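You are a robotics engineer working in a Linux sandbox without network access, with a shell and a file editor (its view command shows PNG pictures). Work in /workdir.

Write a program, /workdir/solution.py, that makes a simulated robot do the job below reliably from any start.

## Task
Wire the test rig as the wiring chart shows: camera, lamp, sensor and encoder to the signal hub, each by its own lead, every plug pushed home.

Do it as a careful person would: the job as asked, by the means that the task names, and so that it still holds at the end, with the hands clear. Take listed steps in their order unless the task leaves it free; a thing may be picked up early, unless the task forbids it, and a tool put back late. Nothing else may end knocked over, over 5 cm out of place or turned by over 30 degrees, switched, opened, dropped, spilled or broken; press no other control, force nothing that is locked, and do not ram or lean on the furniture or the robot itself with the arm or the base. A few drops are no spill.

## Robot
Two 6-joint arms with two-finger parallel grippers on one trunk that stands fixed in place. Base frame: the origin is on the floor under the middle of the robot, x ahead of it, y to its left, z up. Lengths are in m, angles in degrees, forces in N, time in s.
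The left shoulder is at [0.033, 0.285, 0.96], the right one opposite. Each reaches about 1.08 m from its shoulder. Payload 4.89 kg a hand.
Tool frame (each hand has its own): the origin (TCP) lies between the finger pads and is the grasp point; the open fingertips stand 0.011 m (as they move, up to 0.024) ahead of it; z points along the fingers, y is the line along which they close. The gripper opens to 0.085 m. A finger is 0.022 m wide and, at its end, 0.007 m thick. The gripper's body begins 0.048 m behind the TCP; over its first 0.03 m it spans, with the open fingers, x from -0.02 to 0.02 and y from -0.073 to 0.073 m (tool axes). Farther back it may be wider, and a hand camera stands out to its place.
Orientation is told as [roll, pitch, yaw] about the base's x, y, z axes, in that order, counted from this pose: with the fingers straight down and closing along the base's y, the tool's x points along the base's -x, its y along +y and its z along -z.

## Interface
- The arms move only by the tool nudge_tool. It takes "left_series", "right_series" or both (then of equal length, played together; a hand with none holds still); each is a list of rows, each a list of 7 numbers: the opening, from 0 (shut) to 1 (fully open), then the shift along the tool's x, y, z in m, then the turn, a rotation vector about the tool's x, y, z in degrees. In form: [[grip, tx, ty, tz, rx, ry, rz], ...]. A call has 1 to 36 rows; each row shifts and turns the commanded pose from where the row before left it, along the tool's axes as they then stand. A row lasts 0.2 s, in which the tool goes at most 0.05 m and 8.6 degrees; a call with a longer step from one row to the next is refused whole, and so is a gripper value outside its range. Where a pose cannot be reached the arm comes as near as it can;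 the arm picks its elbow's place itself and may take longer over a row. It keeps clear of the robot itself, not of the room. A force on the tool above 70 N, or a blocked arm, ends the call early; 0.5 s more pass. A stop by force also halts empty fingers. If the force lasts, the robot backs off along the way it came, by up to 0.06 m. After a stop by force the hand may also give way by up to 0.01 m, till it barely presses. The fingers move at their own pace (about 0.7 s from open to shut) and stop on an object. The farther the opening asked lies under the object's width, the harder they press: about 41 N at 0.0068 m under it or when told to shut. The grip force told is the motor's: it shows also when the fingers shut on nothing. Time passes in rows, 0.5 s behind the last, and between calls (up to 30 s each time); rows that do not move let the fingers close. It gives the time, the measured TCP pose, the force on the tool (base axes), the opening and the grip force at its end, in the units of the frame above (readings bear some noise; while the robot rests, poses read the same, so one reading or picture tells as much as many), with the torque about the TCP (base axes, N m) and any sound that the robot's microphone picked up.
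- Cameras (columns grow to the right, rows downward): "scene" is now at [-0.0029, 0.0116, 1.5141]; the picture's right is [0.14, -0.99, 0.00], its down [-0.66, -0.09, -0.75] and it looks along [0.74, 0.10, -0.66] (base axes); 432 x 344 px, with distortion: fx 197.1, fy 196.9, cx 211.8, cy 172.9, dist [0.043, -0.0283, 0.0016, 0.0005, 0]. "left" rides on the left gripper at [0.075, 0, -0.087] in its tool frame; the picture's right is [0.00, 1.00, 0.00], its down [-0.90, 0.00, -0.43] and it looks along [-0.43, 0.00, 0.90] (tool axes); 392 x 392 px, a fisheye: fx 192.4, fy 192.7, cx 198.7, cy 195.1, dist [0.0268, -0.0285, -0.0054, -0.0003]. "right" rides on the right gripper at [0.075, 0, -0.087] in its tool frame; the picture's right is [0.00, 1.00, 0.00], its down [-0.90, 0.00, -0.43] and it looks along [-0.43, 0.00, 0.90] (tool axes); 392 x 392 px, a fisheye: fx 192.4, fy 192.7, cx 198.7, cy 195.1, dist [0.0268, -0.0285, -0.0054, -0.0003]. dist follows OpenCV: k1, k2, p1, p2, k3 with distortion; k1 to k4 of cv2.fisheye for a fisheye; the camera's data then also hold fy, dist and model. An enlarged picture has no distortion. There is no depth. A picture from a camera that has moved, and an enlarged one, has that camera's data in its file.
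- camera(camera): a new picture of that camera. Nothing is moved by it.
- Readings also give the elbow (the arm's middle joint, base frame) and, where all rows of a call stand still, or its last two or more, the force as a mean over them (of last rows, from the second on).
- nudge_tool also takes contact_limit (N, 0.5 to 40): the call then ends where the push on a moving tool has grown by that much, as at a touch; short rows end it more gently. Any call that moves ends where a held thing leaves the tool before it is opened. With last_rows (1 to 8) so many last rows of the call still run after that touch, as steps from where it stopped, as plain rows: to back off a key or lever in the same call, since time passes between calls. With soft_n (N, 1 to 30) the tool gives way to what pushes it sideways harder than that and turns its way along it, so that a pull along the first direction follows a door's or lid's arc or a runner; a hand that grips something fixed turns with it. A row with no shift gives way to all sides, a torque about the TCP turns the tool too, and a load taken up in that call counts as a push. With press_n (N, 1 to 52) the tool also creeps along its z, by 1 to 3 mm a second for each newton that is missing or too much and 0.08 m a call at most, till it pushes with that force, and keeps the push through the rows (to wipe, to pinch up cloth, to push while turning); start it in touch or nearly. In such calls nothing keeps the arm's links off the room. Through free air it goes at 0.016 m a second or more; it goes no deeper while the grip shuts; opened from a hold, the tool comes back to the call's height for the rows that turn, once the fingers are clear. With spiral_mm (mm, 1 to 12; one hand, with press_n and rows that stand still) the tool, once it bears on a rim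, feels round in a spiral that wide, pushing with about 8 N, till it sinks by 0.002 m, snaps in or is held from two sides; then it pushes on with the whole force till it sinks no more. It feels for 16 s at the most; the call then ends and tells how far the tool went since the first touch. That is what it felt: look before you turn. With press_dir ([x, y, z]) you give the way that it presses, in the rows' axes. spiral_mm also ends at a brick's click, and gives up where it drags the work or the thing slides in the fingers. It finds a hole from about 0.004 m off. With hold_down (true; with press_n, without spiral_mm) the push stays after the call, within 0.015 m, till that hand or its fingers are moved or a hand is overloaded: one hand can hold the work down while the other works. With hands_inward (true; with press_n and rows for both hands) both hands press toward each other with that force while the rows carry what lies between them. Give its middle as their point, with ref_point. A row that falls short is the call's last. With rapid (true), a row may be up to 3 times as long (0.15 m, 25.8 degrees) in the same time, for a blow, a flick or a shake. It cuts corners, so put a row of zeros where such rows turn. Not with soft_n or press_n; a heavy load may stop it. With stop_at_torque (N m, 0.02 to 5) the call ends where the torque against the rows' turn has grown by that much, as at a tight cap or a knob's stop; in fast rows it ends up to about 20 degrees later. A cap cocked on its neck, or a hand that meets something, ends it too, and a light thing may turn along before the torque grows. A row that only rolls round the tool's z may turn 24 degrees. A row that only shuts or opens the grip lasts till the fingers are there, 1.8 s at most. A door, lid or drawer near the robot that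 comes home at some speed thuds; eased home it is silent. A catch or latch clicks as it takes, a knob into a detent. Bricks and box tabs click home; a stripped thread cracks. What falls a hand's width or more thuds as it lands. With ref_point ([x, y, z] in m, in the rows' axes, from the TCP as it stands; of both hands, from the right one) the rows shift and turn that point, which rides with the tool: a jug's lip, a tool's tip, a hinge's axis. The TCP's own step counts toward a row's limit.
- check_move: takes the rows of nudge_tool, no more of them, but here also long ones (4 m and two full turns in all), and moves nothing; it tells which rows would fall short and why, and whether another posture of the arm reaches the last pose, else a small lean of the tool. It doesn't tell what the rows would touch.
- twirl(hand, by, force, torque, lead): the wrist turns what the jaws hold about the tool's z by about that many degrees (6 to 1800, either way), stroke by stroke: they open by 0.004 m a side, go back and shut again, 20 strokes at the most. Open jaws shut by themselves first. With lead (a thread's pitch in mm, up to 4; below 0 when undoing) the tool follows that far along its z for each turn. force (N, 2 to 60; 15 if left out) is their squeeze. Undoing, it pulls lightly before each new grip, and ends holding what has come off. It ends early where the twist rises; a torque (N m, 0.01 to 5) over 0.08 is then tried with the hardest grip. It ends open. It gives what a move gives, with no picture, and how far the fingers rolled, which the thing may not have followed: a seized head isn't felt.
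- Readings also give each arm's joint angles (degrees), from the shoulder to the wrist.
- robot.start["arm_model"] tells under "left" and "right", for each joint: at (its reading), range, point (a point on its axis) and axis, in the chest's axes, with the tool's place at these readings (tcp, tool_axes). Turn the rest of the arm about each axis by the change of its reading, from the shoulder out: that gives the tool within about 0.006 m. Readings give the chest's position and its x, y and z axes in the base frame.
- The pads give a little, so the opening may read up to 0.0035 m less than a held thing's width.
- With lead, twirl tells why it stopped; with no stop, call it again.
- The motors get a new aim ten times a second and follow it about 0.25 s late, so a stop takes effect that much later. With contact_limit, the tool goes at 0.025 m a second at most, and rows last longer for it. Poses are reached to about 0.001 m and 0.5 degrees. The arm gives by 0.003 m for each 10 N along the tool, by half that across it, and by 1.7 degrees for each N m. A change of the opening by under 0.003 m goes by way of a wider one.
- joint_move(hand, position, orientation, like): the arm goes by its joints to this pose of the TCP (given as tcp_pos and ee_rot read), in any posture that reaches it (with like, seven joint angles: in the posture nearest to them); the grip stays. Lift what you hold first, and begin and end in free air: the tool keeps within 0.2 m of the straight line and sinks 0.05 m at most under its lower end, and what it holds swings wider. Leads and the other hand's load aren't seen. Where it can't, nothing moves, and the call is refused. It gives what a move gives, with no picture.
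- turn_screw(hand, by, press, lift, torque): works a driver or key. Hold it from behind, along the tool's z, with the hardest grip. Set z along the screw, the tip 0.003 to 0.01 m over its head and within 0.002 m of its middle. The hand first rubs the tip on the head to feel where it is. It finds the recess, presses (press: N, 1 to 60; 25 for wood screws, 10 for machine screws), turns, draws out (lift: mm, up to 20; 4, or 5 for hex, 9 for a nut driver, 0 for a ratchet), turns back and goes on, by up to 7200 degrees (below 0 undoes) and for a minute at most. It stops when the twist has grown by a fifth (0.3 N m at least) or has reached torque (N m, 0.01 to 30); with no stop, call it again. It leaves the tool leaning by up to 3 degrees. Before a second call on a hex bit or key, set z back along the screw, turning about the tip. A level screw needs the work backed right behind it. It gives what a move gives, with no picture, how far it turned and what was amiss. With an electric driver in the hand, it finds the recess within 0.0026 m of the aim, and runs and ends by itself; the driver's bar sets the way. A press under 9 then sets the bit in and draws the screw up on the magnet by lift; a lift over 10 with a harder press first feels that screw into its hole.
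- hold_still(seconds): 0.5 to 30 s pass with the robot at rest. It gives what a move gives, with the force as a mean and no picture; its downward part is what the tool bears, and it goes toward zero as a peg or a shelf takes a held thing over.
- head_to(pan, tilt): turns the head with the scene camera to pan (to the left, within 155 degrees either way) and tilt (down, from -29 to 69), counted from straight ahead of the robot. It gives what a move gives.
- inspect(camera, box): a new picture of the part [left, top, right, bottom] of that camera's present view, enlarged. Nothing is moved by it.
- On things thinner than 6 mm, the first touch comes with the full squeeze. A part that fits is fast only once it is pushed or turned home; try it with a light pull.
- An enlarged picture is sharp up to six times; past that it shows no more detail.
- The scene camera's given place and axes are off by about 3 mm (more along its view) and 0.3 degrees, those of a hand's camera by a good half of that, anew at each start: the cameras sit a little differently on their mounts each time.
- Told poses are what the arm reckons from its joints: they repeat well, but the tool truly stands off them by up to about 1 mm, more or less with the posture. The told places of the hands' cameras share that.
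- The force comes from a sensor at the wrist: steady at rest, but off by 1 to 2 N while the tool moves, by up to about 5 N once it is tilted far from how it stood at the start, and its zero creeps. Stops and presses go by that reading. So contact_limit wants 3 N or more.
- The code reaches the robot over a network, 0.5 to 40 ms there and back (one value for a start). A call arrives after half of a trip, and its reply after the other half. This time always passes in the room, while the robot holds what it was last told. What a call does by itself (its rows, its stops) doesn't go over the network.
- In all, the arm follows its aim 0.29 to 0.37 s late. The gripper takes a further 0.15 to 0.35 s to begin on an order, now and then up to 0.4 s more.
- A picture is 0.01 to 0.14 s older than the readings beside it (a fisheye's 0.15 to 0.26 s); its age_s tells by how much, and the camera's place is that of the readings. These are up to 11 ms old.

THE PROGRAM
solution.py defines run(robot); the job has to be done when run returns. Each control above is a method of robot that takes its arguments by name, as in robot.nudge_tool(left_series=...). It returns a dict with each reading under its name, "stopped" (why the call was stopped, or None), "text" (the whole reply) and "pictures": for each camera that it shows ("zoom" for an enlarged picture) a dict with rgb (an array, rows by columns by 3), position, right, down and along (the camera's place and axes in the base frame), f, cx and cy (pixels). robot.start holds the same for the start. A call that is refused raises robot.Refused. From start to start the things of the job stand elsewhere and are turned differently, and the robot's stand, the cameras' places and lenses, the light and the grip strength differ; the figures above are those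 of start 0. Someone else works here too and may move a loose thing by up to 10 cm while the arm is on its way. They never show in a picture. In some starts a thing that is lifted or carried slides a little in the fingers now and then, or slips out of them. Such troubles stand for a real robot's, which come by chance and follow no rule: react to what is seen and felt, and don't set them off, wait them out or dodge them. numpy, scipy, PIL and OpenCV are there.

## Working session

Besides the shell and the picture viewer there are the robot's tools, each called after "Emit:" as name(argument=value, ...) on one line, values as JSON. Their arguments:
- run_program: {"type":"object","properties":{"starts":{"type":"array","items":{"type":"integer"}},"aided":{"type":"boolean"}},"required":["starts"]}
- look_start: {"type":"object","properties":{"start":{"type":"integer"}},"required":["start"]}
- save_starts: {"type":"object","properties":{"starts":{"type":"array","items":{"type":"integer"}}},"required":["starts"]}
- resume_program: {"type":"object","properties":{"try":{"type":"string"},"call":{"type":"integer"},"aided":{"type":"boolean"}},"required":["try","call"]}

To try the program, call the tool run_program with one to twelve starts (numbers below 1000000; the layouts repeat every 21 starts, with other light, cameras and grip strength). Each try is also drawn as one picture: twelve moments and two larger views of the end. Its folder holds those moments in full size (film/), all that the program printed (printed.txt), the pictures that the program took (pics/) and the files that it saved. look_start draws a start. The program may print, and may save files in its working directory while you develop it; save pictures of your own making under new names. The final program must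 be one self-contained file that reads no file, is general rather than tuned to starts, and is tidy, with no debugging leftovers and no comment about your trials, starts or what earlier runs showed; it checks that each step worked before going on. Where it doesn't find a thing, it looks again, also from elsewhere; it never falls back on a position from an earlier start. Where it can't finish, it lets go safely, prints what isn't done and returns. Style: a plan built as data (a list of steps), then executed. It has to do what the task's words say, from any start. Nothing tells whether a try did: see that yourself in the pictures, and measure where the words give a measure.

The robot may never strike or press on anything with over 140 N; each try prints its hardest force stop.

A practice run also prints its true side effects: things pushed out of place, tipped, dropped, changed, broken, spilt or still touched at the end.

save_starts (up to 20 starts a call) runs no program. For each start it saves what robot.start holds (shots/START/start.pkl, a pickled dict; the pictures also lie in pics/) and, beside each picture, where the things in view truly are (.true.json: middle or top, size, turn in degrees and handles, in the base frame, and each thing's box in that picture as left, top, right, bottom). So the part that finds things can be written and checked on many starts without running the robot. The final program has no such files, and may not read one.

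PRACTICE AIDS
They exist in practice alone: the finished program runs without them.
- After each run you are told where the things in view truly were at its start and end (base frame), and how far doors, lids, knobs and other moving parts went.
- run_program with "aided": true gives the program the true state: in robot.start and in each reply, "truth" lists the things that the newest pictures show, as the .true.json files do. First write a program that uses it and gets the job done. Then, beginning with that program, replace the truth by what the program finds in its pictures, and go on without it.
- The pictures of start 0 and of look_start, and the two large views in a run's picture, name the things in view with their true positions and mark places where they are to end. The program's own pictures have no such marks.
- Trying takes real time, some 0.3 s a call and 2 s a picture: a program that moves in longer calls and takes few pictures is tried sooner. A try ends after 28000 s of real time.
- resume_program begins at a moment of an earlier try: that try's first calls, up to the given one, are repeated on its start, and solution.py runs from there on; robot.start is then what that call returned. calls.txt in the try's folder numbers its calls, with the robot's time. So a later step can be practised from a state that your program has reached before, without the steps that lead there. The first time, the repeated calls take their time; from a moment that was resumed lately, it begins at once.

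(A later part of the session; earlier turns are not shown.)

```bash
cd /workdir; ls; wc -l src/*; cat build.sh; cat src/g_job.py
```

```text
__pycache__
build.sh
dev
pics
runs
shots
solution.py
src
start0
  130 src/a_head.py
  120 src/b_view.py
  143 src/c_rig.py
  252 src/d_plug.py
  217 src/e_arm.py
  332 src/f_plan.py
  437 src/g_job.py
 1631 total
#!/bin/sh
cd /workdir
cat src/[a-z]_*.py > solution.py
[ "$1" = final ] || cat dev/debug.py >> solution.py
python3 -m py_compile solution.py && wc -l solution.py
# ---------------------------------------------------------------- the job

PARKING = np.array([0.46, 0.41, 1.10])
SEARCH_POINTS = [(0.8, 0.0, 0.77), (0.8, 0.3, 0.77), (0.8, -0.3, 0.77), (0.6, 0.0, 0.8), (1.0, 0.0, 0.75), (0.7, 0.0, 0.95)]
SURVEY_POINTS = [(-0.11, y, 0.0) for y in (0.28, 0.0, -0.28)]
HOVER = 0.045
CARRY_HEIGHT = 0.05
TRAVEL_HEIGHT = 0.14
HOME_TOLERANCE = 0.0008
FIRM_TOLERANCE = 0.004
SURE_HOLD = 4.0
PLANS_IN_A_ROW = 8
PLANS_PER_LEAD = 16


def execute(plan):
    """Runs a list of steps; each is an action followed by its arguments."""
    for action, *arguments in plan:
        action(*arguments)


def attempt(plan):
    """Runs a list of steps up to the first that fails; tells whether all of them worked."""
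    try:
        execute(plan)
    except Setback as setback:
        print(f"setback: {setback}")
        return False
    return True


class Job:
    """The steps of the job, and what is known so far.

    firm holds the sockets whose plugs were felt to go home since a whole lead was last lifted,
    which may tug at the others. in_hand is the pose of the gripped plug in the tool's frame.
    """

    def __init__(self, robot):
        self.body = Body(robot)
        self.head = Head(self.body)
        self.arms = [Arm(self.body, name) for name in HANDS]
        self.rig = self.bench = None
        self.links = []
        self.failed, self.landed = defaultdict(list), defaultdict(list)
        self.plans_run = Counter()
        self.firm = set()
        self.in_hand = None

    # ------------------------------------------------------------ getting ready

    def park(self, arm):
        """Takes an arm up and out of the head camera's way."""
        way = [Stance(arm.frame.local(PARKING * [1, arm.side, 1]), 0.0, 0.0)]
        if self.rig and arm.stance.tip_height < TRAVEL_HEIGHT:
            way.insert(0, arm.stance.lifted_to(TRAVEL_HEIGHT))
        arm.move(*way)

    def find_rig(self):
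        """Finds the sockets and reads the chart, turning the head to other places until that works."""
        for point in SEARCH_POINTS:
            middle = np.array(point)
            self.head.turn_to(middle)
            frame = BASE.shifted(middle)
            for _ in range(2):
                pictures = self.head.pictures(frame, SURVEY_POINTS, 0.2)
                rings = rings_in([View(picture) for picture in pictures], frame.world(SOCKET_HEIGHT * UP))
                if len(rings) < 5:
                    break
                rig = Rig(pictures, rings)
                frame = rig.frame
                chart_middle = np.array([0.2, 0.0, 0.19])
                chart = View(self.head.pictures(frame, [chart_middle], 0.26)[0], frame)
                links = read_chart(chart, chart_middle, rig, [View(picture, frame) for picture in pictures])
                if links:
                    self.rig, self.links = rig, links
                    for arm in self.arms:
                        arm.frame = frame
                    return
        raise Setback("the rig and its chart were not found")

    def bare_spot(self):
        spots = patch((self.rig.front + 0.04, -0.06), (-0.1, 0.1), 0.0).reshape(-1, 3)
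        return spots[np.argmax(self.bench.lookup(self.bench.room(LABELS.values()), spots))]

    def centre_camera(self, arm):
        """Sees the open fingers against the bare bench, to learn where the hand camera truly sits."""
        arm.opening = PLUG_OPENING
        stance = Stance(self.bare_spot() - 0.04 * AHEAD, 0.0, 0.0)
        arm.move(stance.lifted_to(TRAVEL_HEIGHT), stance.lifted_to(0.07), settle=True)
        arm.camera_error += finger_line(arm.look(arm.pose.world(0.017 * UP), 0.036), arm.pose)

    def sight_rig(self, arm):
        """Places the rig anew for an arm, by the rings that its own camera sees."""
        for x, y, z in ((-0.08, 0.0, 0.17), (-0.10, 0.04 * arm.side, 0.19), (-0.06, -0.03 * arm.side, 0.16)):
            arm.move(Stance(np.array([x, y, z]), 0.0, 20.0), settle=True)
            offset = self.rig.offset_in(arm.look(SOCKET_HEIGHT * UP, 0.12))
            if offset:
                arm.frame = arm.frame.then(offset)
                return
        raise Setback(f"the {arm.name} hand camera does not find the sockets")

    def feel_bench(self, arm):
        """Touches a bare spot of the bench, to learn how low the fingertips may go."""
        stance = Stance(self.bare_spot(), 0.0, 0.0)
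        arm.move(stance.lifted_to(0.06), stance.lifted_to(0.02))
        if arm.feel(stance.lifted_to(0.005), limit=4.0)["stopped"]:
            return
        if arm.feel(stance.lifted_to(-0.008), limit=4.0, pace=0.0015)["stopped"]:
            arm.floor = float(np.clip(arm.stance.tip_height, -0.004, 0.004))

    # ------------------------------------------------------------ looking

    def survey(self):
        pictures = self.head.pictures(self.rig.frame, SURVEY_POINTS, 0.2)
        self.bench = Bench([View(picture, self.rig.frame) for picture in pictures], self.rig, self.links)

    def survey_by_hand(self, arm):
        arm.move(Stance(np.array([-0.1, 0.05 * arm.side, 0.33]), 0.0, 0.0), settle=True)
        self.bench = Bench([arm.look(np.array(point) * [1, 0.8, 1], 0.22) for point in SURVEY_POINTS], self.rig, self.links)

    def sockets_to_do(self, link):
        """The link's sockets in which no plug is seen to be home."""
        out = {socket: (self.rig.seat(socket).at - plug.at)[0] for socket, plug in self.bench.plugged[link].items()}
        return [socket for socket in link.sockets
                if out.get(socket, np.inf) > (FIRM_TOLERANCE if socket in self.firm else HOME_TOLERANCE)]

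    # ------------------------------------------------------------ steps with a plug

    def hover(self, arm, stance, opening):
        arm.opening = opening
        arm.move(stance.lifted_to(TRAVEL_HEIGHT), stance.shifted(HOVER * UP), settle=True)

    @staticmethod
    def lower_onto(arm, stance, slack):
        """Lowers the open fingers from their hover round what they are to grip; a touch may stop them short by slack."""
        stopped = (arm.feel(stance.shifted((HOVER - 0.005) * UP), stance.shifted(0.004 * UP))["stopped"]
                   or arm.feel(stance, pace=0.002)["stopped"])
        if stopped and arm.pose.at[2] > stance.at[2] + slack:
            raise Setback("the fingers came down on something")

    def grip_plug(self, colour, hold):
        arm, expected, tilt = hold.arm, hold.spot, hold.stance.tilt
        self.hover(arm, hold.stance, PLUG_OPENING)
        view = arm.look(expected.at, 0.05)
        guesses = [expected] + [expected.then(Pose(0.003 * UP, turned(roll, 8))) for roll in (-25, 25)]
        fit = fit_plug(view, colour, guesses, [0.006, 0.006, 0.002, 10, 7, 10])
        plug = fit.pose
        if fit.filled + fit.covered < 0.7 or fit.matched < 0.03 or distance(plug.at, expected.at) > 0.014:
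            raise Setback(f"the {colour} plug is not where it was seen")
        if fit.covered > 0.08:
            raise Setback(f"a lead lies over the {colour} plug")
        beside = view.seen_at(plug.world(flanks(0.011, 0.021, 0.013, CABLE_RADIUS - PLUG_HALF[2])))
        tips = (TIPS_OVER_CABLE if np.mean(beside > 0) > 0.02 else LOW_TIPS) + arm.floor
        self.lower_onto(arm, plug_stance(Pose(at_height(plug.at, expected.at[2]), plug.axes), tilt, tips), 0.0015)
        gap = arm.grip(0.0)
        if abs(gap - 2 * PLUG_HALF[1]) > 0.0025:
            raise Setback(f"the fingers shut to {gap:.4f} m, not on the {colour} plug alone")
        pitch = -np.degrees(np.arcsin(plug.ahead[2]))
        self.in_hand = Pose(arm.pose.local(plug.at) * [1, 0, 1], arm.pose.axes.T @ turned(0, pitch, arm.stance.yaw))

    def check_held_plug(self, arm, colour, view):
        """Measures how the plug sits in the fingers."""
        expected = arm.pose.then(self.in_hand)
        guesses = [expected] + [expected.then(Pose(np.zeros(3), turned(pitch=pitch))) for pitch in (-12, 12)]
        fit = fit_plug(view, colour, guesses, [0.0025, 0.001, 0.0015, 0.5, 3.5, 0.7], gripped=True)
        if fit.matched < 0.008 or fit.filled < 0.2:
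            raise Setback(f"the {colour} plug has slipped")
        self.in_hand = arm.pose.inverse().then(fit.pose)

    def stance_for(self, arm, plug):
        """The stance that puts the held plug's pin where a level pose has it, with the plug as level as the arm allows."""
        tool = plug.then(self.in_hand.inverse())
        pin = (PLUG_HALF[0] + PIN_LENGTH) * AHEAD
        level_tilt = np.clip(-np.degrees(np.arcsin(tool.axes[2, 0])), -2, 35)
        for tilt in level_tilt + np.arange(0, 11, 2):
            stance = Stance(plug.at, heading(tool.axes[:, 1]) - 90, tilt)
            stance = stance.shifted(plug.world(pin) - stance.pose.then(self.in_hand).world(pin))
            if arm.reach_left(stance) > SPARE_REACH:
                break
        return stance

    @staticmethod
    def pull_plug(arm):
        arm.move(arm.stance.shifted(-0.03 * AHEAD), pace=0.005)

    @staticmethod
    def lift_plug(arm, colour, way, hang):
        """Lifts the plug through the stances and makes sure that it came along."""
        arm.move(*way, pace=0.025, hang=hang)
        if arm.reading("finger_gap") < PLUG_HALF[1]:
            raise Setback(f"the {colour} plug has left the fingers")

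    def carry_plug(self, arm, way, hang, socket):
        """Takes the plug through the stances to the standoff before a socket."""
        goal = self.stance_for(arm, self.rig.seat(socket).shifted(-STANDOFF * AHEAD))
        arm.move(*way, goal.lifted_to(CARRY_HEIGHT), goal, pace=0.02, settle=True, hang=hang)

    def lay_plug(self, arm, way, hang, plug):
        """Takes the plug through the stances and sets it down in a pose."""
        goal = self.stance_for(arm, plug).shifted(arm.floor * UP)
        arm.move(*way, goal.lifted_to(CARRY_HEIGHT), goal.shifted(0.018 * UP), pace=0.02, hang=hang)
        arm.feel(goal.shifted(0.001 * UP), pace=0.003)

    def plug_in(self, arm, colour, socket):
        """From the standoff, aims the pin by the hand camera and pushes the plug home."""
        seat = self.rig.seat(socket)
        for _ in range(3):
            view = arm.look(arm.pose.world(self.in_hand.world(0.01 * AHEAD)), 0.036)
            self.check_held_plug(arm, colour, view)
            ring = spot_ring(view, self.rig.sockets[socket], 0.006, 0.0075)
            aim = self.stance_for(arm, seat if ring is None else seat.shifted(ring - self.rig.sockets[socket]))
            if block_clearance(aim.pose.world(HULLS[PLUG_OPENING])) < -0.001:
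                raise Setback(f"the {colour} plug sits too far back in the fingers")
            arm.move(aim.shifted(-0.025 * AHEAD), aim.shifted(-(PIN_LENGTH + 0.005) * AHEAD), pace=0.008)
            if self.push_home(arm, aim) or self.search_hole(arm, aim):
                self.firm.add(socket)
                return
            arm.move(aim.shifted(-STANDOFF * AHEAD), pace=0.01, settle=True)
        raise Setback(f"the {colour} plug does not go in")

    @staticmethod
    def is_home(arm, aim, reply):
        """Whether a push has ended where the plug's body meets the face, and not where its pin does."""
        short = aim.at[0] - arm.pose.at[0]
        return short < (0.007 if "snap" in reply["text"] else 0.004)

    def push_home(self, arm, aim):
        start = aim.shifted((arm.pose.at[0] - aim.at[0] + 0.001) * AHEAD)
        return self.is_home(arm, aim, arm.feel(start, aim.shifted(0.012 * AHEAD), limit=20.0, pace=0.0015))

    def search_hole(self, arm, aim):
        forward = [float(part) for part in arm.pose.axes.T @ AHEAD]
        return self.is_home(arm, aim, arm.nudge([np.zeros(6)] * 3, press_n=20, press_dir=forward, spiral_mm=7))

    def seat_plug(self, arm, socket):
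        """Pushes home a gripped plug that already sticks in its socket."""
        plug = arm.pose.then(self.in_hand)
        if not self.push_home(arm, arm.stance.shifted((self.rig.seat(socket).at[0] - plug.at[0]) * AHEAD)):
            raise Setback("the plug does not go home")
        self.firm.add(socket)

    def let_go(self, arm, opening):
        arm.grip(opening)
        self.in_hand = None
        arm.move(arm.stance.shifted(0.03 * UP), pace=0.015)

    # ------------------------------------------------------------ steps with a cable

    def grip_cable(self, colour, hold):
        arm = hold.arm
        self.hover(arm, hold.stance, CABLE_OPENING)
        spot = fit_cable(arm.look(hold.spot.at, 0.045), colour, hold.spot)
        if spot is None:
            raise Setback(f"the {colour} cable is not where it was seen")
        self.lower_onto(arm, Stance(spot.at, spot.yaw, 0.0).lifted_to(0.0007 + arm.floor), 0.004)
        if arm.grip(0.0) > 3 * CABLE_RADIUS:
            raise Setback(f"the fingers shut on more than the {colour} cable")

    def lift_cable(self, arm, colour, way, hang):
        """Lifts the gripped cable through the stances and makes sure that it came along."""
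        arm.move(*way, pace=0.015, settle=True, hang=hang)
        tips = arm.pose.then(BASE.shifted((FINGER_LENGTH - CABLE_RADIUS) * UP))
        shown = arm.look(tips.at, 0.03).seen_at(tips.world(patch((0.008, 0.018), (-0.005, 0.005), 0.0)))
        if np.mean(shown == LABELS[colour]) < 0.1:
            raise Setback(f"the {colour} cable is not in the fingers")

    def lay_cable(self, arm, way, hang):
        """Lets what hangs from the fingers come to rest at the first stance, and lays it down through the others."""
        arm.move(way[0], pace=0.025, hang=hang)
        arm.move(*way[1:-1], way[-1].shifted(0.017 * UP), pace=0.018, hang=hang)
        arm.feel(way[-1])

    @staticmethod
    def has_lead_on_fingers(arm):
        """Whether something as thick and long as a near cable shows along the fingers."""
        zone = arm.pose.world(grid(np.array([FINGER_HALF_WIDTH, -0.025, -0.025]), 0.001 * LEFT, 0.001 * UP, 51, 65))
        shown = arm.look(zone[32, 25], 0.04).seen_at(zone)
        thick = [cv2.erode((shown == label).astype(np.uint8), np.ones((3, 3))) for label in LABELS.values()]
        return any((cv2.connectedComponentsWithStats(mask)[2][1:, cv2.CC_STAT_HEIGHT] > 40).any() for mask in thick)

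    def withdraw(self, arm):
        """Takes the open hand up. A lead that is caught on a finger is trailed off over the middle of the bench."""
        for side in (1, -1, 1, -1):
            raised = arm.stance.lifted_to(max(arm.stance.tip_height, TRAVEL_HEIGHT))
            upright = Stance(raised.at + min(-0.1 - raised.at[0], 0) * AHEAD, raised.yaw, 0.0).lifted_to(TRAVEL_HEIGHT)
            arm.move(raised, upright, settle=True)
            if not self.has_lead_on_fingers(arm):
                return
            way = trailing(np.array([-0.14, 0.14 * side, 0.0]), side * LEFT, 0.2)
            self.lay_cable(arm, [arm.reaching(point + 0.005 * UP, 0.0) for point in way], 0.2)

    # ------------------------------------------------------------ plans

    def planner(self, link):
        return Planner(self.rig, self.arms, self.bench, link, self.failed[link], self.landed[link])

    def reseating(self, link, hold, socket):
        return [(self.grip_plug, link.colour, hold),
                (self.seat_plug, hold.arm, socket)]

    def first_connection(self, link, move):
        arm = move.hold.arm
        return [(self.grip_plug, link.colour, move.hold),
                (self.firm.clear,),
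                *[(self.pull_plug, arm) for _ in self.bench.plugged[link]],
                (self.lift_plug, arm, link.colour, move.up, move.hang),
                (self.lift_plug, arm, link.colour, move.down[:1], move.hang),
                (self.carry_plug, arm, move.down[1:], move.hang, move.goal),
                (self.landed[link].append, move.landing.at),
                (self.plug_in, arm, link.colour, move.goal)]

    def second_connection(self, link, hold, socket):
        return [(self.grip_plug, link.colour, hold),
                (self.lift_plug, hold.arm, link.colour, [hold.stance.lifted_to(CARRY_HEIGHT)], 0.0),
                (self.carry_plug, hold.arm, [], 0.0, socket),
                (self.plug_in, hold.arm, link.colour, socket)]

    def putting_by(self, link, move):
        arm = move.hold.arm
        return [(self.grip_plug, link.colour, move.hold),
                (self.lift_plug, arm, link.colour, move.up, move.hang),
                (self.lift_plug, arm, link.colour, move.down[:1], move.hang),
                (self.lay_plug, arm, move.down[1:], move.hang, move.goal)]

    def relocation(self, link, move):
        return [(self.grip_cable, link.colour, move.hold),
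                (self.firm.clear,),
                (self.lift_cable, move.hold.arm, link.colour, move.up, move.hang),
                (self.lay_cable, move.hold.arm, move.down, move.hang),
                (self.landed[link].append, move.landing.at)]

    def plans(self, link):
        """Yields the ways to get a link on from the newest look, as cost, hold and steps, the simplest first."""
        planner, again = self.planner(link), 0.7 * len(self.landed[link])
        for socket in set(self.sockets_to_do(link)) & set(planner.plugged):
            if hold := cheapest(planner.holds_on_plugged(socket)):
                yield hold.cost, hold, self.reseating(link, hold, socket)
        if len(planner.plugged) == 1:
            taken, = planner.plugged
            socket = planner.other_socket(taken)
            if hold := cheapest(planner.holds_for(socket, planner.holds_on_loose())):
                yield hold.cost, hold, self.second_connection(link, hold, socket)
            if move := planner.best_first_connection(list(planner.holds_on_plugged(taken))):
                yield 2.5 + again + move.cost, move.hold, self.first_connection(link, move)
        if not planner.plugged:
            if move := planner.best_first_connection(list(planner.holds_on_loose())):
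                yield move.cost, move.hold, self.first_connection(link, move)
            if move := planner.best_relocation():
                yield 4.5 + again + move.cost, move.hold, self.relocation(link, move)

    def next_plan(self, link):
        """The best plan for a link, or None. Where the head's look gives none, the hands look in turn."""
        for arm in (None, *self.arms):
            if arm:
                attempt([(self.survey_by_hand, arm)])
                attempt([(self.park, arm)])
            options = []
            for option in self.plans(link):
                options.append(option)
                if option[0] < 2.5:
                    break
            if options:
                return cheapest(options)
        attempt([(self.survey,)])
        return None

    def set_down(self, arm):
        """Sets down what the shut hand may hold, well in from the bench's edge."""
        stance = arm.stance
        if stance.tip_height > 0.012 and arm.reading("finger_gap") > 0.001:
            over = stance.shifted((-0.1 - stance.at[0]) * AHEAD)
            inward = -0.7 * np.sign(stance.at[1]) * stance.tip_height * LEFT
            down = Stance(over.at + inward, stance.yaw, min(stance.tilt, TILTS[0])).lifted_to(0.004)
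            self.lay_cable(arm, [over, down], 0.0)

    def carry_out(self, link, hold, plan):
        """Runs a plan as far as it works, clears the hand and looks again."""
        if not attempt(plan):
            self.failed[link].append(hold.spot.at)
            if hold.arm.opening == 0.0 and distance(hold.arm.pose.at, hold.stance.at) > 0.02:
                attempt([(self.set_down, hold.arm)])
        for step in ((self.let_go, hold.arm, hold.opening), (self.withdraw, hold.arm),
                     (self.park, hold.arm), (self.survey,)):
            attempt([step])

    def is_in_the_way(self, link):
        """Whether the leads that are connected before this one would come to lie over or round its plugs."""
        ys = [self.rig.sockets[socket, 1] for other in self.links[:self.links.index(link)] for socket in other.sockets]
        return any(min(ys, default=1) - 0.03 < plug.at[1] < max(ys, default=-1) + 0.03 for plug in self.bench.loose[link])

    def make_room(self):
        """Puts by the uppermost of the leads that are in the way."""
        for link in sorted(filter(self.is_in_the_way, self.links), key=self.bench.pieces):
            move = self.planner(link).best_putting_by()
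            if move and move.hold.cost < SURE_HOLD:
                self.carry_out(link, move.hold, self.putting_by(link, move))
                return

    def due_with(self, link):
        """The leads that are about to fall off the bench, then the links up to this one that are not done."""
        return ([other for other in self.links if self.bench.is_slipping(other)]
                + [other for other in self.links[:self.links.index(link) + 1] if self.sockets_to_do(other)])

    def connect(self, link):
        """Works until the plugs of a link, and of the links before it, are seen to be home."""
        allowed = {other: min(self.plans_run[other] + PLANS_IN_A_ROW, PLANS_PER_LEAD) for other in self.links}
        while due := next((other for other in self.due_with(link) if self.plans_run[other] < allowed[other]), None):
            self.plans_run[due] += 1
            if found := self.next_plan(due):
                self.carry_out(due, *found[1:])
            else:
                allowed[due] = 0

    def make_firm(self, link, socket):
        """Pushes a plug home once more if it may have been tugged, by less than a picture shows."""
        if socket in self.bench.plugged[link] and socket not in self.firm:
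            if hold := cheapest(self.planner(link).holds_on_plugged(socket)):
                self.carry_out(link, hold, self.reseating(link, hold, socket))


def run(robot):
    job = Job(robot)
    preparation = [(job.park, arm) for arm in job.arms] + [(job.find_rig,), (job.survey,)]
    preparation += [(step, arm) for arm in job.arms
                    for step in (job.centre_camera, job.sight_rig, job.feel_bench, job.park)]
    if attempt(preparation):
        clearing = [(job.make_room,) for _ in job.links]
        wiring = [(job.connect, link) for link in job.links]
        checking = [(job.make_firm, link, socket) for link in job.links for socket in link.sockets]
        execute(clearing + wiring + (checking + wiring[-1:]) * 2)
    undone = [link.colour for link in job.links if job.bench is None or job.sockets_to_do(link)]
    if undone or not job.links:
        print("not done:", ", ".join(f"the {colour} lead" for colour in undone) or "all leads")
    else:
        print("all leads are connected as the chart shows")
```

```bash
cd /workdir; cat src/a_head.py src/f_plan.py
```

```text
"""Wires a test rig as its chart shows.

The head camera finds the sockets, reads the chart and maps the leads. Each lead is then
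connected by short plans (lists of steps) that are made from the newest map. It is lifted by
one plug till it hangs free, and laid down on the way to that plug's socket so that the other
plug comes to lie on a clear spot; from there that one goes to the second socket. A lead whose
plugs are both covered is first moved by its cable. The hand cameras guide every grip and push.

Places are in the rig's frame: its origin lies on the bench under the middle of the row of
sockets, with x into their faces, y to the left and z up. Lengths are in m, angles in degrees.
"""
from collections import Counter, defaultdict, namedtuple
from functools import cached_property
from itertools import product

import cv2
import numpy as np
from numpy.lib.stride_tricks import sliding_window_view
from scipy.optimize import least_squares, linear_sum_assignment
from scipy.spatial.transform import Rotation

HANDS = {"left": 1, "right": -1}
HUES = {"red": 0, "yellow": 48, "green": 135, "blue": 220}
LABELS = {colour: number for number, colour in enumerate(HUES, 1)}
AHEAD, LEFT, UP = np.eye(3)

# Sizes of the parts. A plug's frame lies in the middle of its body, x toward the pin.
PLUG_HALF = np.array([0.015, 0.0075, 0.0075])
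PLUG_EDGE_RADIUS = 0.003
SLEEVE_END = -0.027
SLEEVE_RADII = (0.0031, 0.005)
PIN_LENGTH = 0.010
PLUG_LENGTH = PIN_LENGTH + PLUG_HALF[0] - SLEEVE_END
CABLE_RADIUS = 0.002
CABLE_LENGTH = 0.415
RING_RADIUS = 0.011
HOLE_RADIUS = 0.00325
PORT_PITCH = 0.050
SOCKET_HEIGHT = 0.030
BENCH_HALF_WIDTH = 0.46

# Blocks that the arms keep out of, as lowest and highest corner: the boxes, what stands on
# them, the chart, the table to the left of the bench, and what stands on that.
KEEP_OUT = np.array([[[0.0, -0.305, -1.0], [1.0, 0.305, 0.062]],
                     [[0.053, -0.305, -1.0], [1.0, 0.305, 0.15]],
                     [[0.18, -0.305, -1.0], [1.0, 0.305, 0.29]],
                     [[-0.33, 0.46, -1.0], [1.0, 1.0, 0.18]],
                     [[-0.2, 0.52, -1.0], [1.0, 1.0, 0.45]]])


class Setback(Exception):
    """A step did not work; the scene has to be looked at again."""


def unit(vector):
    return vector / np.linalg.norm(vector, axis=-1, keepdims=True)


def distance(a, b):
    return np.linalg.norm(a - b, axis=-1)


def box_distance(beyond):
    """The signed distance to a box, from how far a point lies beyond it along each axis."""
    return np.linalg.norm(np.maximum(beyond, 0), axis=-1) + np.minimum(beyond.max(-1), 0)


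def level(yaw):
    """The level direction that lies yaw degrees to the left of x."""
    return np.array([np.cos(np.radians(yaw)), np.sin(np.radians(yaw)), 0.0])


def heading(vector):
    return float(np.degrees(np.arctan2(vector[1], vector[0])))


def wrap(angle):
    return (angle + 180.0) % 360.0 - 180.0


def turned(roll=0.0, pitch=0.0, yaw=0.0):
    return Rotation.from_euler("xyz", [roll, pitch, yaw], degrees=True).as_matrix()


def at_height(point, height):
    return np.array([point[0], point[1], height])


def grid(corner, across, down, columns, rows):
    """Points of a flat raster, rows by columns by 3."""
    u, v = np.meshgrid(np.arange(columns), np.arange(rows))
    return corner + u[..., None] * across + v[..., None] * down


def patch(xs, ys, height):
    """A level raster between two bounds in x and two in y, with a point to each mm."""
    columns, rows = (int(round(1000 * (high - low))) + 1 for low, high in (xs, ys))
    return grid(np.array([xs[0], ys[0], height]), 0.001 * AHEAD, 0.001 * LEFT, columns, rows)


class Pose(namedtuple("Pose", "at axes")):
    """A place and three axes (the columns of a matrix)."""

    def world(self, points):
        return np.asarray(points) @ self.axes.T + self.at

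    def local(self, points):
        return (np.asarray(points) - self.at) @ self.axes

    def then(self, other):
        return Pose(self.world(other.at), self.axes @ other.axes)

    def inverse(self):
        return Pose(-self.at @ self.axes, self.axes.T)

    def shifted(self, by):
        return Pose(self.at + by, self.axes)

    @property
    def ahead(self):
        return self.axes[:, 0]

    @property
    def yaw(self):
        return heading(self.ahead)


BASE = Pose(np.zeros(3), np.eye(3))


# ---------------------------------------------------------------- choosing what to do

PLUG_OPENING = 0.025
CABLE_OPENING = 0.016
HULLS = {opening: gripper_hull(opening) for opening in (PLUG_OPENING, CABLE_OPENING)}
TILTS = (20, 10, 0, 30)
LOW_TIPS = 0.0015
TIPS_OVER_CABLE = 0.0048
DROP_HEIGHT = 0.008
STANDOFF = 0.035
RAISED_ZONE = -0.12  # beyond this x the leads that are plugged in hang in the air
PLUG_HANG = CABLE_LENGTH + PLUG_LENGTH - SLEEVE_END  # how far a lead hangs down from one of its plugs
HANG_CLEARANCE = 0.05
LEG_LENGTH = 0.23  # of each leg of a lead that lies as a V
PLUG_SKID = 0.069  # a hanging plug comes to lie this far from where it touches the bench
BEND_LOSS = 0.022  # of a cable's length, this much is lost where it bends out of the fingers
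PAIR_SPACING = 0.06  # the plugs of a lead that is put by are laid this far apart
LEG_SPACING = 0.048  # a lead springs back to a U with its plugs this far apart

# A way to take hold of a lead; spot is the pose of the plug or of the bit of cable that is gripped.
Hold = namedtuple("Hold", "cost arm spot stance opening")

# The two parts of a cable to either side of a hold: the length of the longer, the heading in which that
# one is laid down, counted from the fingers', and by how much the shorter then turns away from it.
Legs = namedtuple("Legs", "longer heading splay")

# A way to move a lead: the stances that lift it till it hangs free by hang, and those that lay it down.
# Its plugs come to lie about a landing, but for one that is held, which goes to a goal: a socket or a pose.
Move = namedtuple("Move", "cost hold up down hang landing goal")


def plug_stance(plug, tilt, tip_height=LOW_TIPS):
    """The stance with the pads on a plug's body, and the fingertips that high over its underside."""
    stance = Stance(plug.at, plug.yaw, tilt).lifted_to(plug.at[2] - PLUG_HALF[2] + tip_height)
    return stance.shifted(-(0.002 + (stance.at - plug.at)[2] * np.tan(np.radians(tilt))) * level(plug.yaw))


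def flanks(inner, outer, half_length, height):
    """Rasters to both sides of a frame's x axis."""
    strip = patch((-half_length, half_length), (inner, outer), height)
    return np.concatenate([strip, strip * [1, -1, 1]])


def trailing(spot, away, hang):
    """The way of the fingertips that lays down what hangs from them, drawing it straight, and ends over a spot."""
    start = at_height(spot, 0.0) - (hang + 0.03) * away
    arc = [start + hang * (out * away + up * UP) for out, up in ((0.0, 1.0), (0.44, 0.74), (0.81, 0.4))]
    return [start - 0.02 * away + (hang + 0.035) * UP, *arc, at_height(spot, DROP_HEIGHT)]


def drawing(touch, out, goal):
    """The way of a held plug that lays its hanging lead down as a V: out from where the other plug touches, and back to a goal."""
    turn = touch + 0.25 * (out + UP)
    return [touch + (PLUG_HANG + HANG_CLEARANCE) * UP, touch + PLUG_HANG * UP,
            touch + 0.15 * out + 0.4 * UP, turn, at_height((turn + goal) / 2, 0.19)]


def strain(spare_reach):
    """The cost of working near the end of an arm's reach."""
    return 12 * max(0.0, 0.05 - spare_reach)


def nearness(gaps, enough):
    """Falls from 1 to 0 as gaps grow to enough."""
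    return 1 - np.minimum(gaps / enough, 1)


def doubt(point, tried, radius=0.02):
    """The cost of trying again near places that were tried to no avail."""
    return sum(2.0 for at in tried if distance(at, point) < radius)


def cheapest(options):
    return min(options, key=lambda option: option[0], default=None)


class Planner:
    """Weighs the ways to get on with one lead, from one look at the bench.

    failed lists the places at which a hold on the lead has failed, landed those to which it was laid before.
    """

    def __init__(self, rig, arms, bench, link, failed, landed):
        self.rig, self.arms, self.bench, self.failed, self.landed = rig, arms, bench, failed, landed
        self.colour, self.label = link.colour, LABELS[link.colour]
        self.sockets = link.sockets
        self.plugged, self.loose = bench.plugged[link], bench.loose[link]
        others = [other for other in bench.loose if other != link]
        self.own_plugs = bench.plugs(link)
        self.other_plugs = [plug for other in others for plug in bench.plugs(other)]
        self.fixed_labels = [LABELS[other.colour] for other in others if bench.plugged[other]]
        self.room = bench.room([LABELS[other.colour] for other in others])
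        self.room_to_fixed = bench.room(self.fixed_labels)

    def other_socket(self, socket):
        return sum(self.sockets) - socket

    def is_snagged(self, plug):
        """Whether the fingers would catch the plug's own cable along with it, or one that is off the bench."""
        labels, points = self.bench.clutter(self.colour, plug)
        over_sleeve = self.bench.seen_at(plug.world(patch((SLEEVE_END, -0.012), (-0.002, 0.002), SLEEVE_RADII[1])))
        raised = [label for label in LABELS.values() if label == self.label or np.mean(over_sleeve == label) > 0.1
                  or (label in self.fixed_labels and plug.at[0] > RAISED_ZONE)]
        return np.sum(np.isin(labels, raised) & (np.abs(points[:, 1]) < 0.016)) > 12

    def is_clear(self, stance, opening, held=None):
        """Whether the gripper stays off the rig and all plugs but the one that it holds, and its body off the leads."""
        points = stance.pose.world(HULLS[opening])
        near = [plug for plug in self.own_plugs + self.other_plugs
                if plug is not held and distance(plug.at, stance.at) < 0.1]
        return (block_clearance(points) > 0.003 and points[HULLS[opening][:, 2] < -0.04, 2].min() > 0.03
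                and all(plug_distance(plug.local(points)).min() > 0.002 for plug in near))

    def all_clear(self, stances, opening):
        return all(stance and self.is_clear(stance, opening) for stance in stances)

    def reach_left_at(self, socket, arm, tilt):
        return arm.reach_left(plug_stance(self.rig.seat(socket), tilt).shifted(0.01 * AHEAD))

    def is_handy(self, plug, socket):
        """Whether an arm could take a plug from about there to a socket."""
        return any(min(self.reach_left_at(socket, arm, tilt), arm.reach_left(plug_stance(plug, tilt)) - 0.02)
                   > SPARE_REACH for arm, tilt in product(self.arms, TILTS[:2]))

    # ------------------------------------------------------------ by a plug

    def holds_on_loose(self):
        for plug in self.loose:
            over = self.bench.seen_at(plug.world(patch((-0.013, 0.022), (-0.004, 0.004), PLUG_HALF[2])))
            if np.mean((over > 0) & (over != self.label)) > 0.06:
                continue
            crowded = len(self.bench.clutter(self.colour, plug)[0]) > 15
            risk = 5 * self.is_snagged(plug) + 2.5 * doubt(plug.at, self.failed)
            for arm, (rank, tilt) in product(self.arms, enumerate(TILTS)):
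                stance = plug_stance(plug, tilt)
                spare = arm.reach_left(stance)
                if spare > SPARE_REACH and self.is_clear(stance, PLUG_OPENING, plug):
                    cost = risk + 0.2 * rank + crowded * (0.3 + 0.02 * tilt) + strain(spare)
                    yield Hold(cost, arm, plug, stance, PLUG_OPENING)

    def holds_on_plugged(self, socket):
        plug = BASE.shifted(self.plugged[socket].at)
        for arm in self.arms:
            spare = self.reach_left_at(socket, arm, TILTS[0])
            if spare > SPARE_REACH:
                cost = strain(spare) + doubt(plug.at, self.failed)
                yield Hold(cost, arm, plug, plug_stance(plug, TILTS[0]), PLUG_OPENING)

    def holds_for(self, socket, holds):
        """Those of the holds in which the plug can be pushed into a socket."""
        for hold in holds:
            spare = self.reach_left_at(socket, hold.arm, hold.stance.tilt)
            if spare > SPARE_REACH:
                yield hold._replace(cost=hold.cost + strain(spare))

    def landings(self, socket):
        """The ways to lay the lead down while one plug goes to a socket: cost, points and landing, the best first."""
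        goal, rest = self.rig.seat(socket).at - STANDOFF * AHEAD, self.rig.sockets[self.other_socket(socket)]
        options = []
        for x, apart in product((-0.05, -0.065, -0.08, -0.1), np.arange(0.12, 0.35, 0.015)):
            touch = np.array([x, goal[1] + apart * np.sign(rest[1] - goal[1]), 0.0])
            half = (at_height(goal, 0.0) - touch) / 2
            bend = touch + half - np.sqrt(LEG_LENGTH ** 2 - half @ half) * AHEAD
            out = unit(bend - touch)
            plug = Pose(at_height(touch + PLUG_SKID * out, PLUG_HALF[2]), turned(yaw=heading(-out)))
            body = plug.world(np.outer((-0.02, 0.0, 0.025), AHEAD))
            to_plugs = min((distance(other.at, plug.at) for other in self.other_plugs), default=1.0)
            cost = (2 * nearness(self.bench.lookup(self.room, body).min(), 0.045) + 3 * nearness(to_plugs, 0.07)
                    + 3 * nearness(self.bench.lookup(self.room_to_fixed, body).min(), 0.05)
                    + 15 * max(self.rig.front - 0.02 - bend[0], 0) + 2 * abs(plug.at[1] - rest[1])
                    + doubt(plug.at, self.landed, 0.08))
            if abs(touch[1]) < BENCH_HALF_WIDTH - 0.04:
                options.append((cost, drawing(touch, out, goal), plug))
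        return sorted(options, key=lambda option: option[0])

    def best_landing(self, arm, socket):
        """The best of the landings that an arm can make: cost, stances and landing; or None."""
        for cost, points, plug in self.landings(socket):
            way = [arm.aloft(point) for point in points]
            if self.all_clear(way, PLUG_OPENING) and self.is_handy(plug, self.other_socket(socket)):
                return cost, way, plug
        return None

    def is_crossed(self, plug, socket):
        """Whether the lead bends away from its other socket once this plug is in that one."""
        across = self.rig.sockets[self.other_socket(socket)][1] - self.rig.sockets[socket][1]
        return any(plug.local(other.at)[1] * across < -0.001 for other in self.loose if not self.plugged)

    def hoisting(self, hold):
        """The stances that lift a held plug till its lead hangs free, or None.

        A lead that meets a fixed one is drawn out lengthwise meanwhile, so that it does not lift that one.
        """
        trapped = np.any(self.room_to_fixed[self.bench.map == self.label] < 0.002)
        first = hold.stance.shifted(0.05 * UP + min(-0.06 - hold.spot.at[0], 0) * AHEAD)
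        for pull in (0.3, 0.22, 0.14, 0.0):
            shift = trapped * pull * hold.spot.ahead[1]
            way = [first, *(hold.arm.aloft(np.array([-0.1, np.clip(first.at[1] + share * shift, -0.35, 0.35), height]))
                            for share, height in ((0.8, 0.15), (1.0, 0.3), (1.0, PLUG_HANG + HANG_CLEARANCE)))]
            if self.all_clear(way, PLUG_OPENING):
                return way
        return None

    def best_first_connection(self, holds):
        """The cheapest move that lifts the whole lead by a plug and takes that one to a socket, or None."""
        moves = []
        for arm, socket in product(self.arms, self.sockets):
            hold = cheapest(self.holds_for(socket, [
                hold._replace(cost=hold.cost + 1.2 * self.is_crossed(hold.spot, socket))
                for hold in holds if hold.arm is arm]))
            if hold and (up := self.hoisting(hold)) and (found := self.best_landing(arm, socket)):
                cost, down, landing = found
                moves.append(Move(hold.cost + cost / 2, hold, up, down, PLUG_HANG, landing, socket))
        return cheapest(moves)

    def sidings(self, hold):
        """Where the lead could be put by, its plugs beyond an end of the row: cost, goal and landing, the best first."""
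        side = next((np.sign(hold.spot.local(plug.at)[1]) for plug in self.loose if plug is not hold.spot), 1.0)
        middle = (self.rig.front - 0.005) / 2
        others = np.array([plug.at for plug in self.other_plugs] + [UP])
        options = []
        for end, beyond, x, slant in product(self.rig.sockets[[0, -1], 1], (0.065, 0.08, 0.095),
                                             np.arange(self.rig.front + 0.065, -0.03, 0.01), (-15, 0, 15)):
            pair = Pose(np.array([x, end + np.sign(end) * beyond, PLUG_HALF[2]]), turned(yaw=np.sign(end) * 90 + slant))
            goal, landing = (pair.shifted(way * side * PAIR_SPACING / 2 * pair.axes[:, 1]) for way in (-1, 1))
            bodies = [plug.world(np.outer((-0.02, 0.0, 0.025), AHEAD)) for plug in (goal, landing)]
            legs = pair.world([(-along, aside, 0.0) for along in np.arange(0, LEG_LENGTH, 0.02) for aside in (-0.03, 0.03)])
            if self.rig.front + 0.005 < legs[:, 0].min() and block_clearance(legs) > 0.012:
                cost = (np.sum(nearness(self.bench.lookup(self.room, bodies).min(1), 0.04))
                        + 4 * nearness(distance(legs[:, None], others).min(), 0.05)
                        + 2 * np.mean(self.bench.lookup(self.room, legs) < 0.015)
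                        + nearness(abs(x - middle), 0.06) + abs(slant) / 100 + 3 * beyond)
                options.append((cost, goal, landing))
        return sorted(options, key=lambda option: option[0])

    def best_putting_by(self):
        """The cheapest move that lifts the whole lead by a plug and puts it by, or None."""
        moves = []
        holds = list(self.holds_on_loose())
        for arm, plug in product(self.arms, self.loose):
            hold = cheapest(hold for hold in holds if hold.arm is arm and hold.spot is plug)
            if hold and (up := self.hoisting(hold)):
                for cost, goal, landing in self.sidings(hold):
                    touch = at_height(landing.world(PLUG_SKID * AHEAD), 0.0)
                    down = [arm.aloft(point, goal.yaw) for point in drawing(touch, -goal.ahead, goal.at)]
                    last = plug_stance(goal, hold.stance.tilt)
                    if (self.all_clear(down + [last], PLUG_OPENING) and arm.reach_left(last) > SPARE_REACH
                            and any(self.is_handy(goal, socket) for socket in self.sockets)):
                        moves.append(Move(hold.cost + cost, hold, up, down, PLUG_HANG, landing, goal))
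                        break
        return cheapest(moves)

    # ------------------------------------------------------------ by the cable

    def holds_on_cable(self):
        """Holds on bare bits of the cable, the best first, each with its legs."""
        course, from_middle = self.bench.course(self.colour)
        lead = self.bench.RASTER[self.bench.map == self.label]
        options = []
        for step in range(3, len(course) - 3, 2):
            outward = np.copysign(1, from_middle[step]) * (course[step + 1] - course[step - 1])
            spot, off_middle = Pose(course[step], turned(yaw=heading(outward))), abs(from_middle[step])
            beside = self.bench.seen_at(spot.world(flanks(0.006, 0.018, 0.014, 0.0)))
            under = self.bench.seen_at(spot.world(patch((-0.012, 0.012), (-0.004, 0.004), 0.0)))
            stray = np.mean(beside > 0) + np.mean((under > 0) & (under != self.label))
            if spot.at[0] < self.rig.front + 0.003 or abs(spot.at[1]) > BENCH_HALF_WIDTH - 0.01 or stray > 0.08:
                continue
            inside = np.copysign(90, spot.local(lead.mean(0))[1])
            for arm, turn in product(self.arms, (0, 180)):
                grip = spot.then(Pose(np.zeros(3), turned(yaw=turn)))
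                stance = Stance(grip.at, grip.yaw, 0).lifted_to(LOW_TIPS)
                spare = arm.reach_left(stance)
                if spare > SPARE_REACH and self.is_clear(stance, CABLE_OPENING):
                    cost = (15 * stray + 25 * min(off_middle, 0.06 + off_middle / 4) + abs(wrap(grip.yaw)) / 900
                            + strain(spare / 2) + doubt(grip.at, self.failed, 0.05))
                    legs = Legs(CABLE_LENGTH / 2 + off_middle, inside - turn, -inside * min(off_middle / 0.15, 0.9))
                    options.append((Hold(cost, arm, grip, stance, CABLE_OPENING), legs))
        return sorted(options, key=lambda option: option[0].cost)

    def places(self, legs):
        """Where a lead that hangs by its cable could be laid: cost, held spot and far plug's pose, the best first."""
        goal = self.rig.sockets[list(self.sockets)].mean(0) - 0.13 * AHEAD
        xs, ys = np.arange(-0.085, self.rig.front + 0.07, -0.012), np.arange(-0.36, 0.361, 0.015)
        landings = np.array(list(product(xs, ys, [PLUG_HALF[2]])))
        options = []
        for yaw in range(-105, 106, 15):
            along, aside = level(yaw), LEG_SPACING / 2 * level(yaw + 90)
            spots = landings - (legs.longer + 0.012) * along
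            near = spots + (CABLE_LENGTH - legs.longer + 0.012) * level(yaw + legs.splay)
            plugs = [[end + past * along + side * aside for past, side in product((-0.015, 0.025), (-1, 1))]
                     for end in (landings, near)]
            cables = [spots + length * along + side * aside for length, side in product((-0.02, 0.02, 0.07, 0.12), (-1, 1))]
            costs = (np.dot((2.5, 1.5), nearness(self.bench.lookup(self.room, plugs).min(1), 0.042))
                     + 1.5 * np.mean(self.bench.lookup(self.room, cables) < 0.03, 0)
                     + 2 * distance(landings, goal) + 6 * np.abs(landings - goal)[:, 0]
                     + 15 * np.maximum(spots[:, 0] - RAISED_ZONE, 0))
            fine = np.all([(self.rig.front + margin < points[:, 0]) & (points[:, 0] < -0.05)
                           & (np.abs(points[:, 1]) < BENCH_HALF_WIDTH - 0.045)
                           for points, margin in ((spots, 0.05), (near, 0.07))], 0)
            options += [(cost, spot, Pose(landing, turned(yaw=yaw)))
                        for cost, spot, landing in zip(costs[fine], spots[fine], landings[fine])]
        return sorted(options, key=lambda option: option[0])

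    def lifting(self, hold, hang):
        """The stances that lift a held cable till its plugs hang free, or None.

        It is first drawn toward the rig and outward, so that it drags no other lead over the bench's edge.
        """
        top = at_height(hold.spot.at, hang + HANG_CLEARANCE)
        inward = max(-0.09 - top[0], 0) * AHEAD
        away = np.sign(top[1] - self.bench.RASTER[self.bench.map == self.label][:, 1].mean()) * LEFT
        for shift in (inward + 0.05 * away, inward, inward - 0.04 * away, 0.0):
            way = [hold.arm.reaching(point, hold.spot.yaw) for point in (at_height(top + shift, 0.05), top + shift)]
            if self.all_clear(way, CABLE_OPENING):
                return way
        return None

    def best_relocation(self):
        """The cheapest move that lifts the whole lead by its cable and lays it where its plugs are free, or None."""
        moves = []
        for hold, legs in self.holds_on_cable()[:24]:
            hang = legs.longer + PLUG_LENGTH - BEND_LOSS
            if len(moves) < 6 and (up := self.lifting(hold, hang)):
                for cost, spot, landing in self.places(legs)[:400]:
                    points = trailing(spot, -landing.ahead, hang)
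                    down = [hold.arm.reaching(point, landing.yaw - legs.heading) for point in points]
                    if self.all_clear(down, CABLE_OPENING) and any(self.is_handy(landing, s) for s in self.sockets):
                        cost += hold.cost + doubt(landing.at, self.landed, 0.04)
                        moves.append(Move(cost / 2, hold, up, down, hang, landing, None))
                        break
        return cheapest(moves)
```

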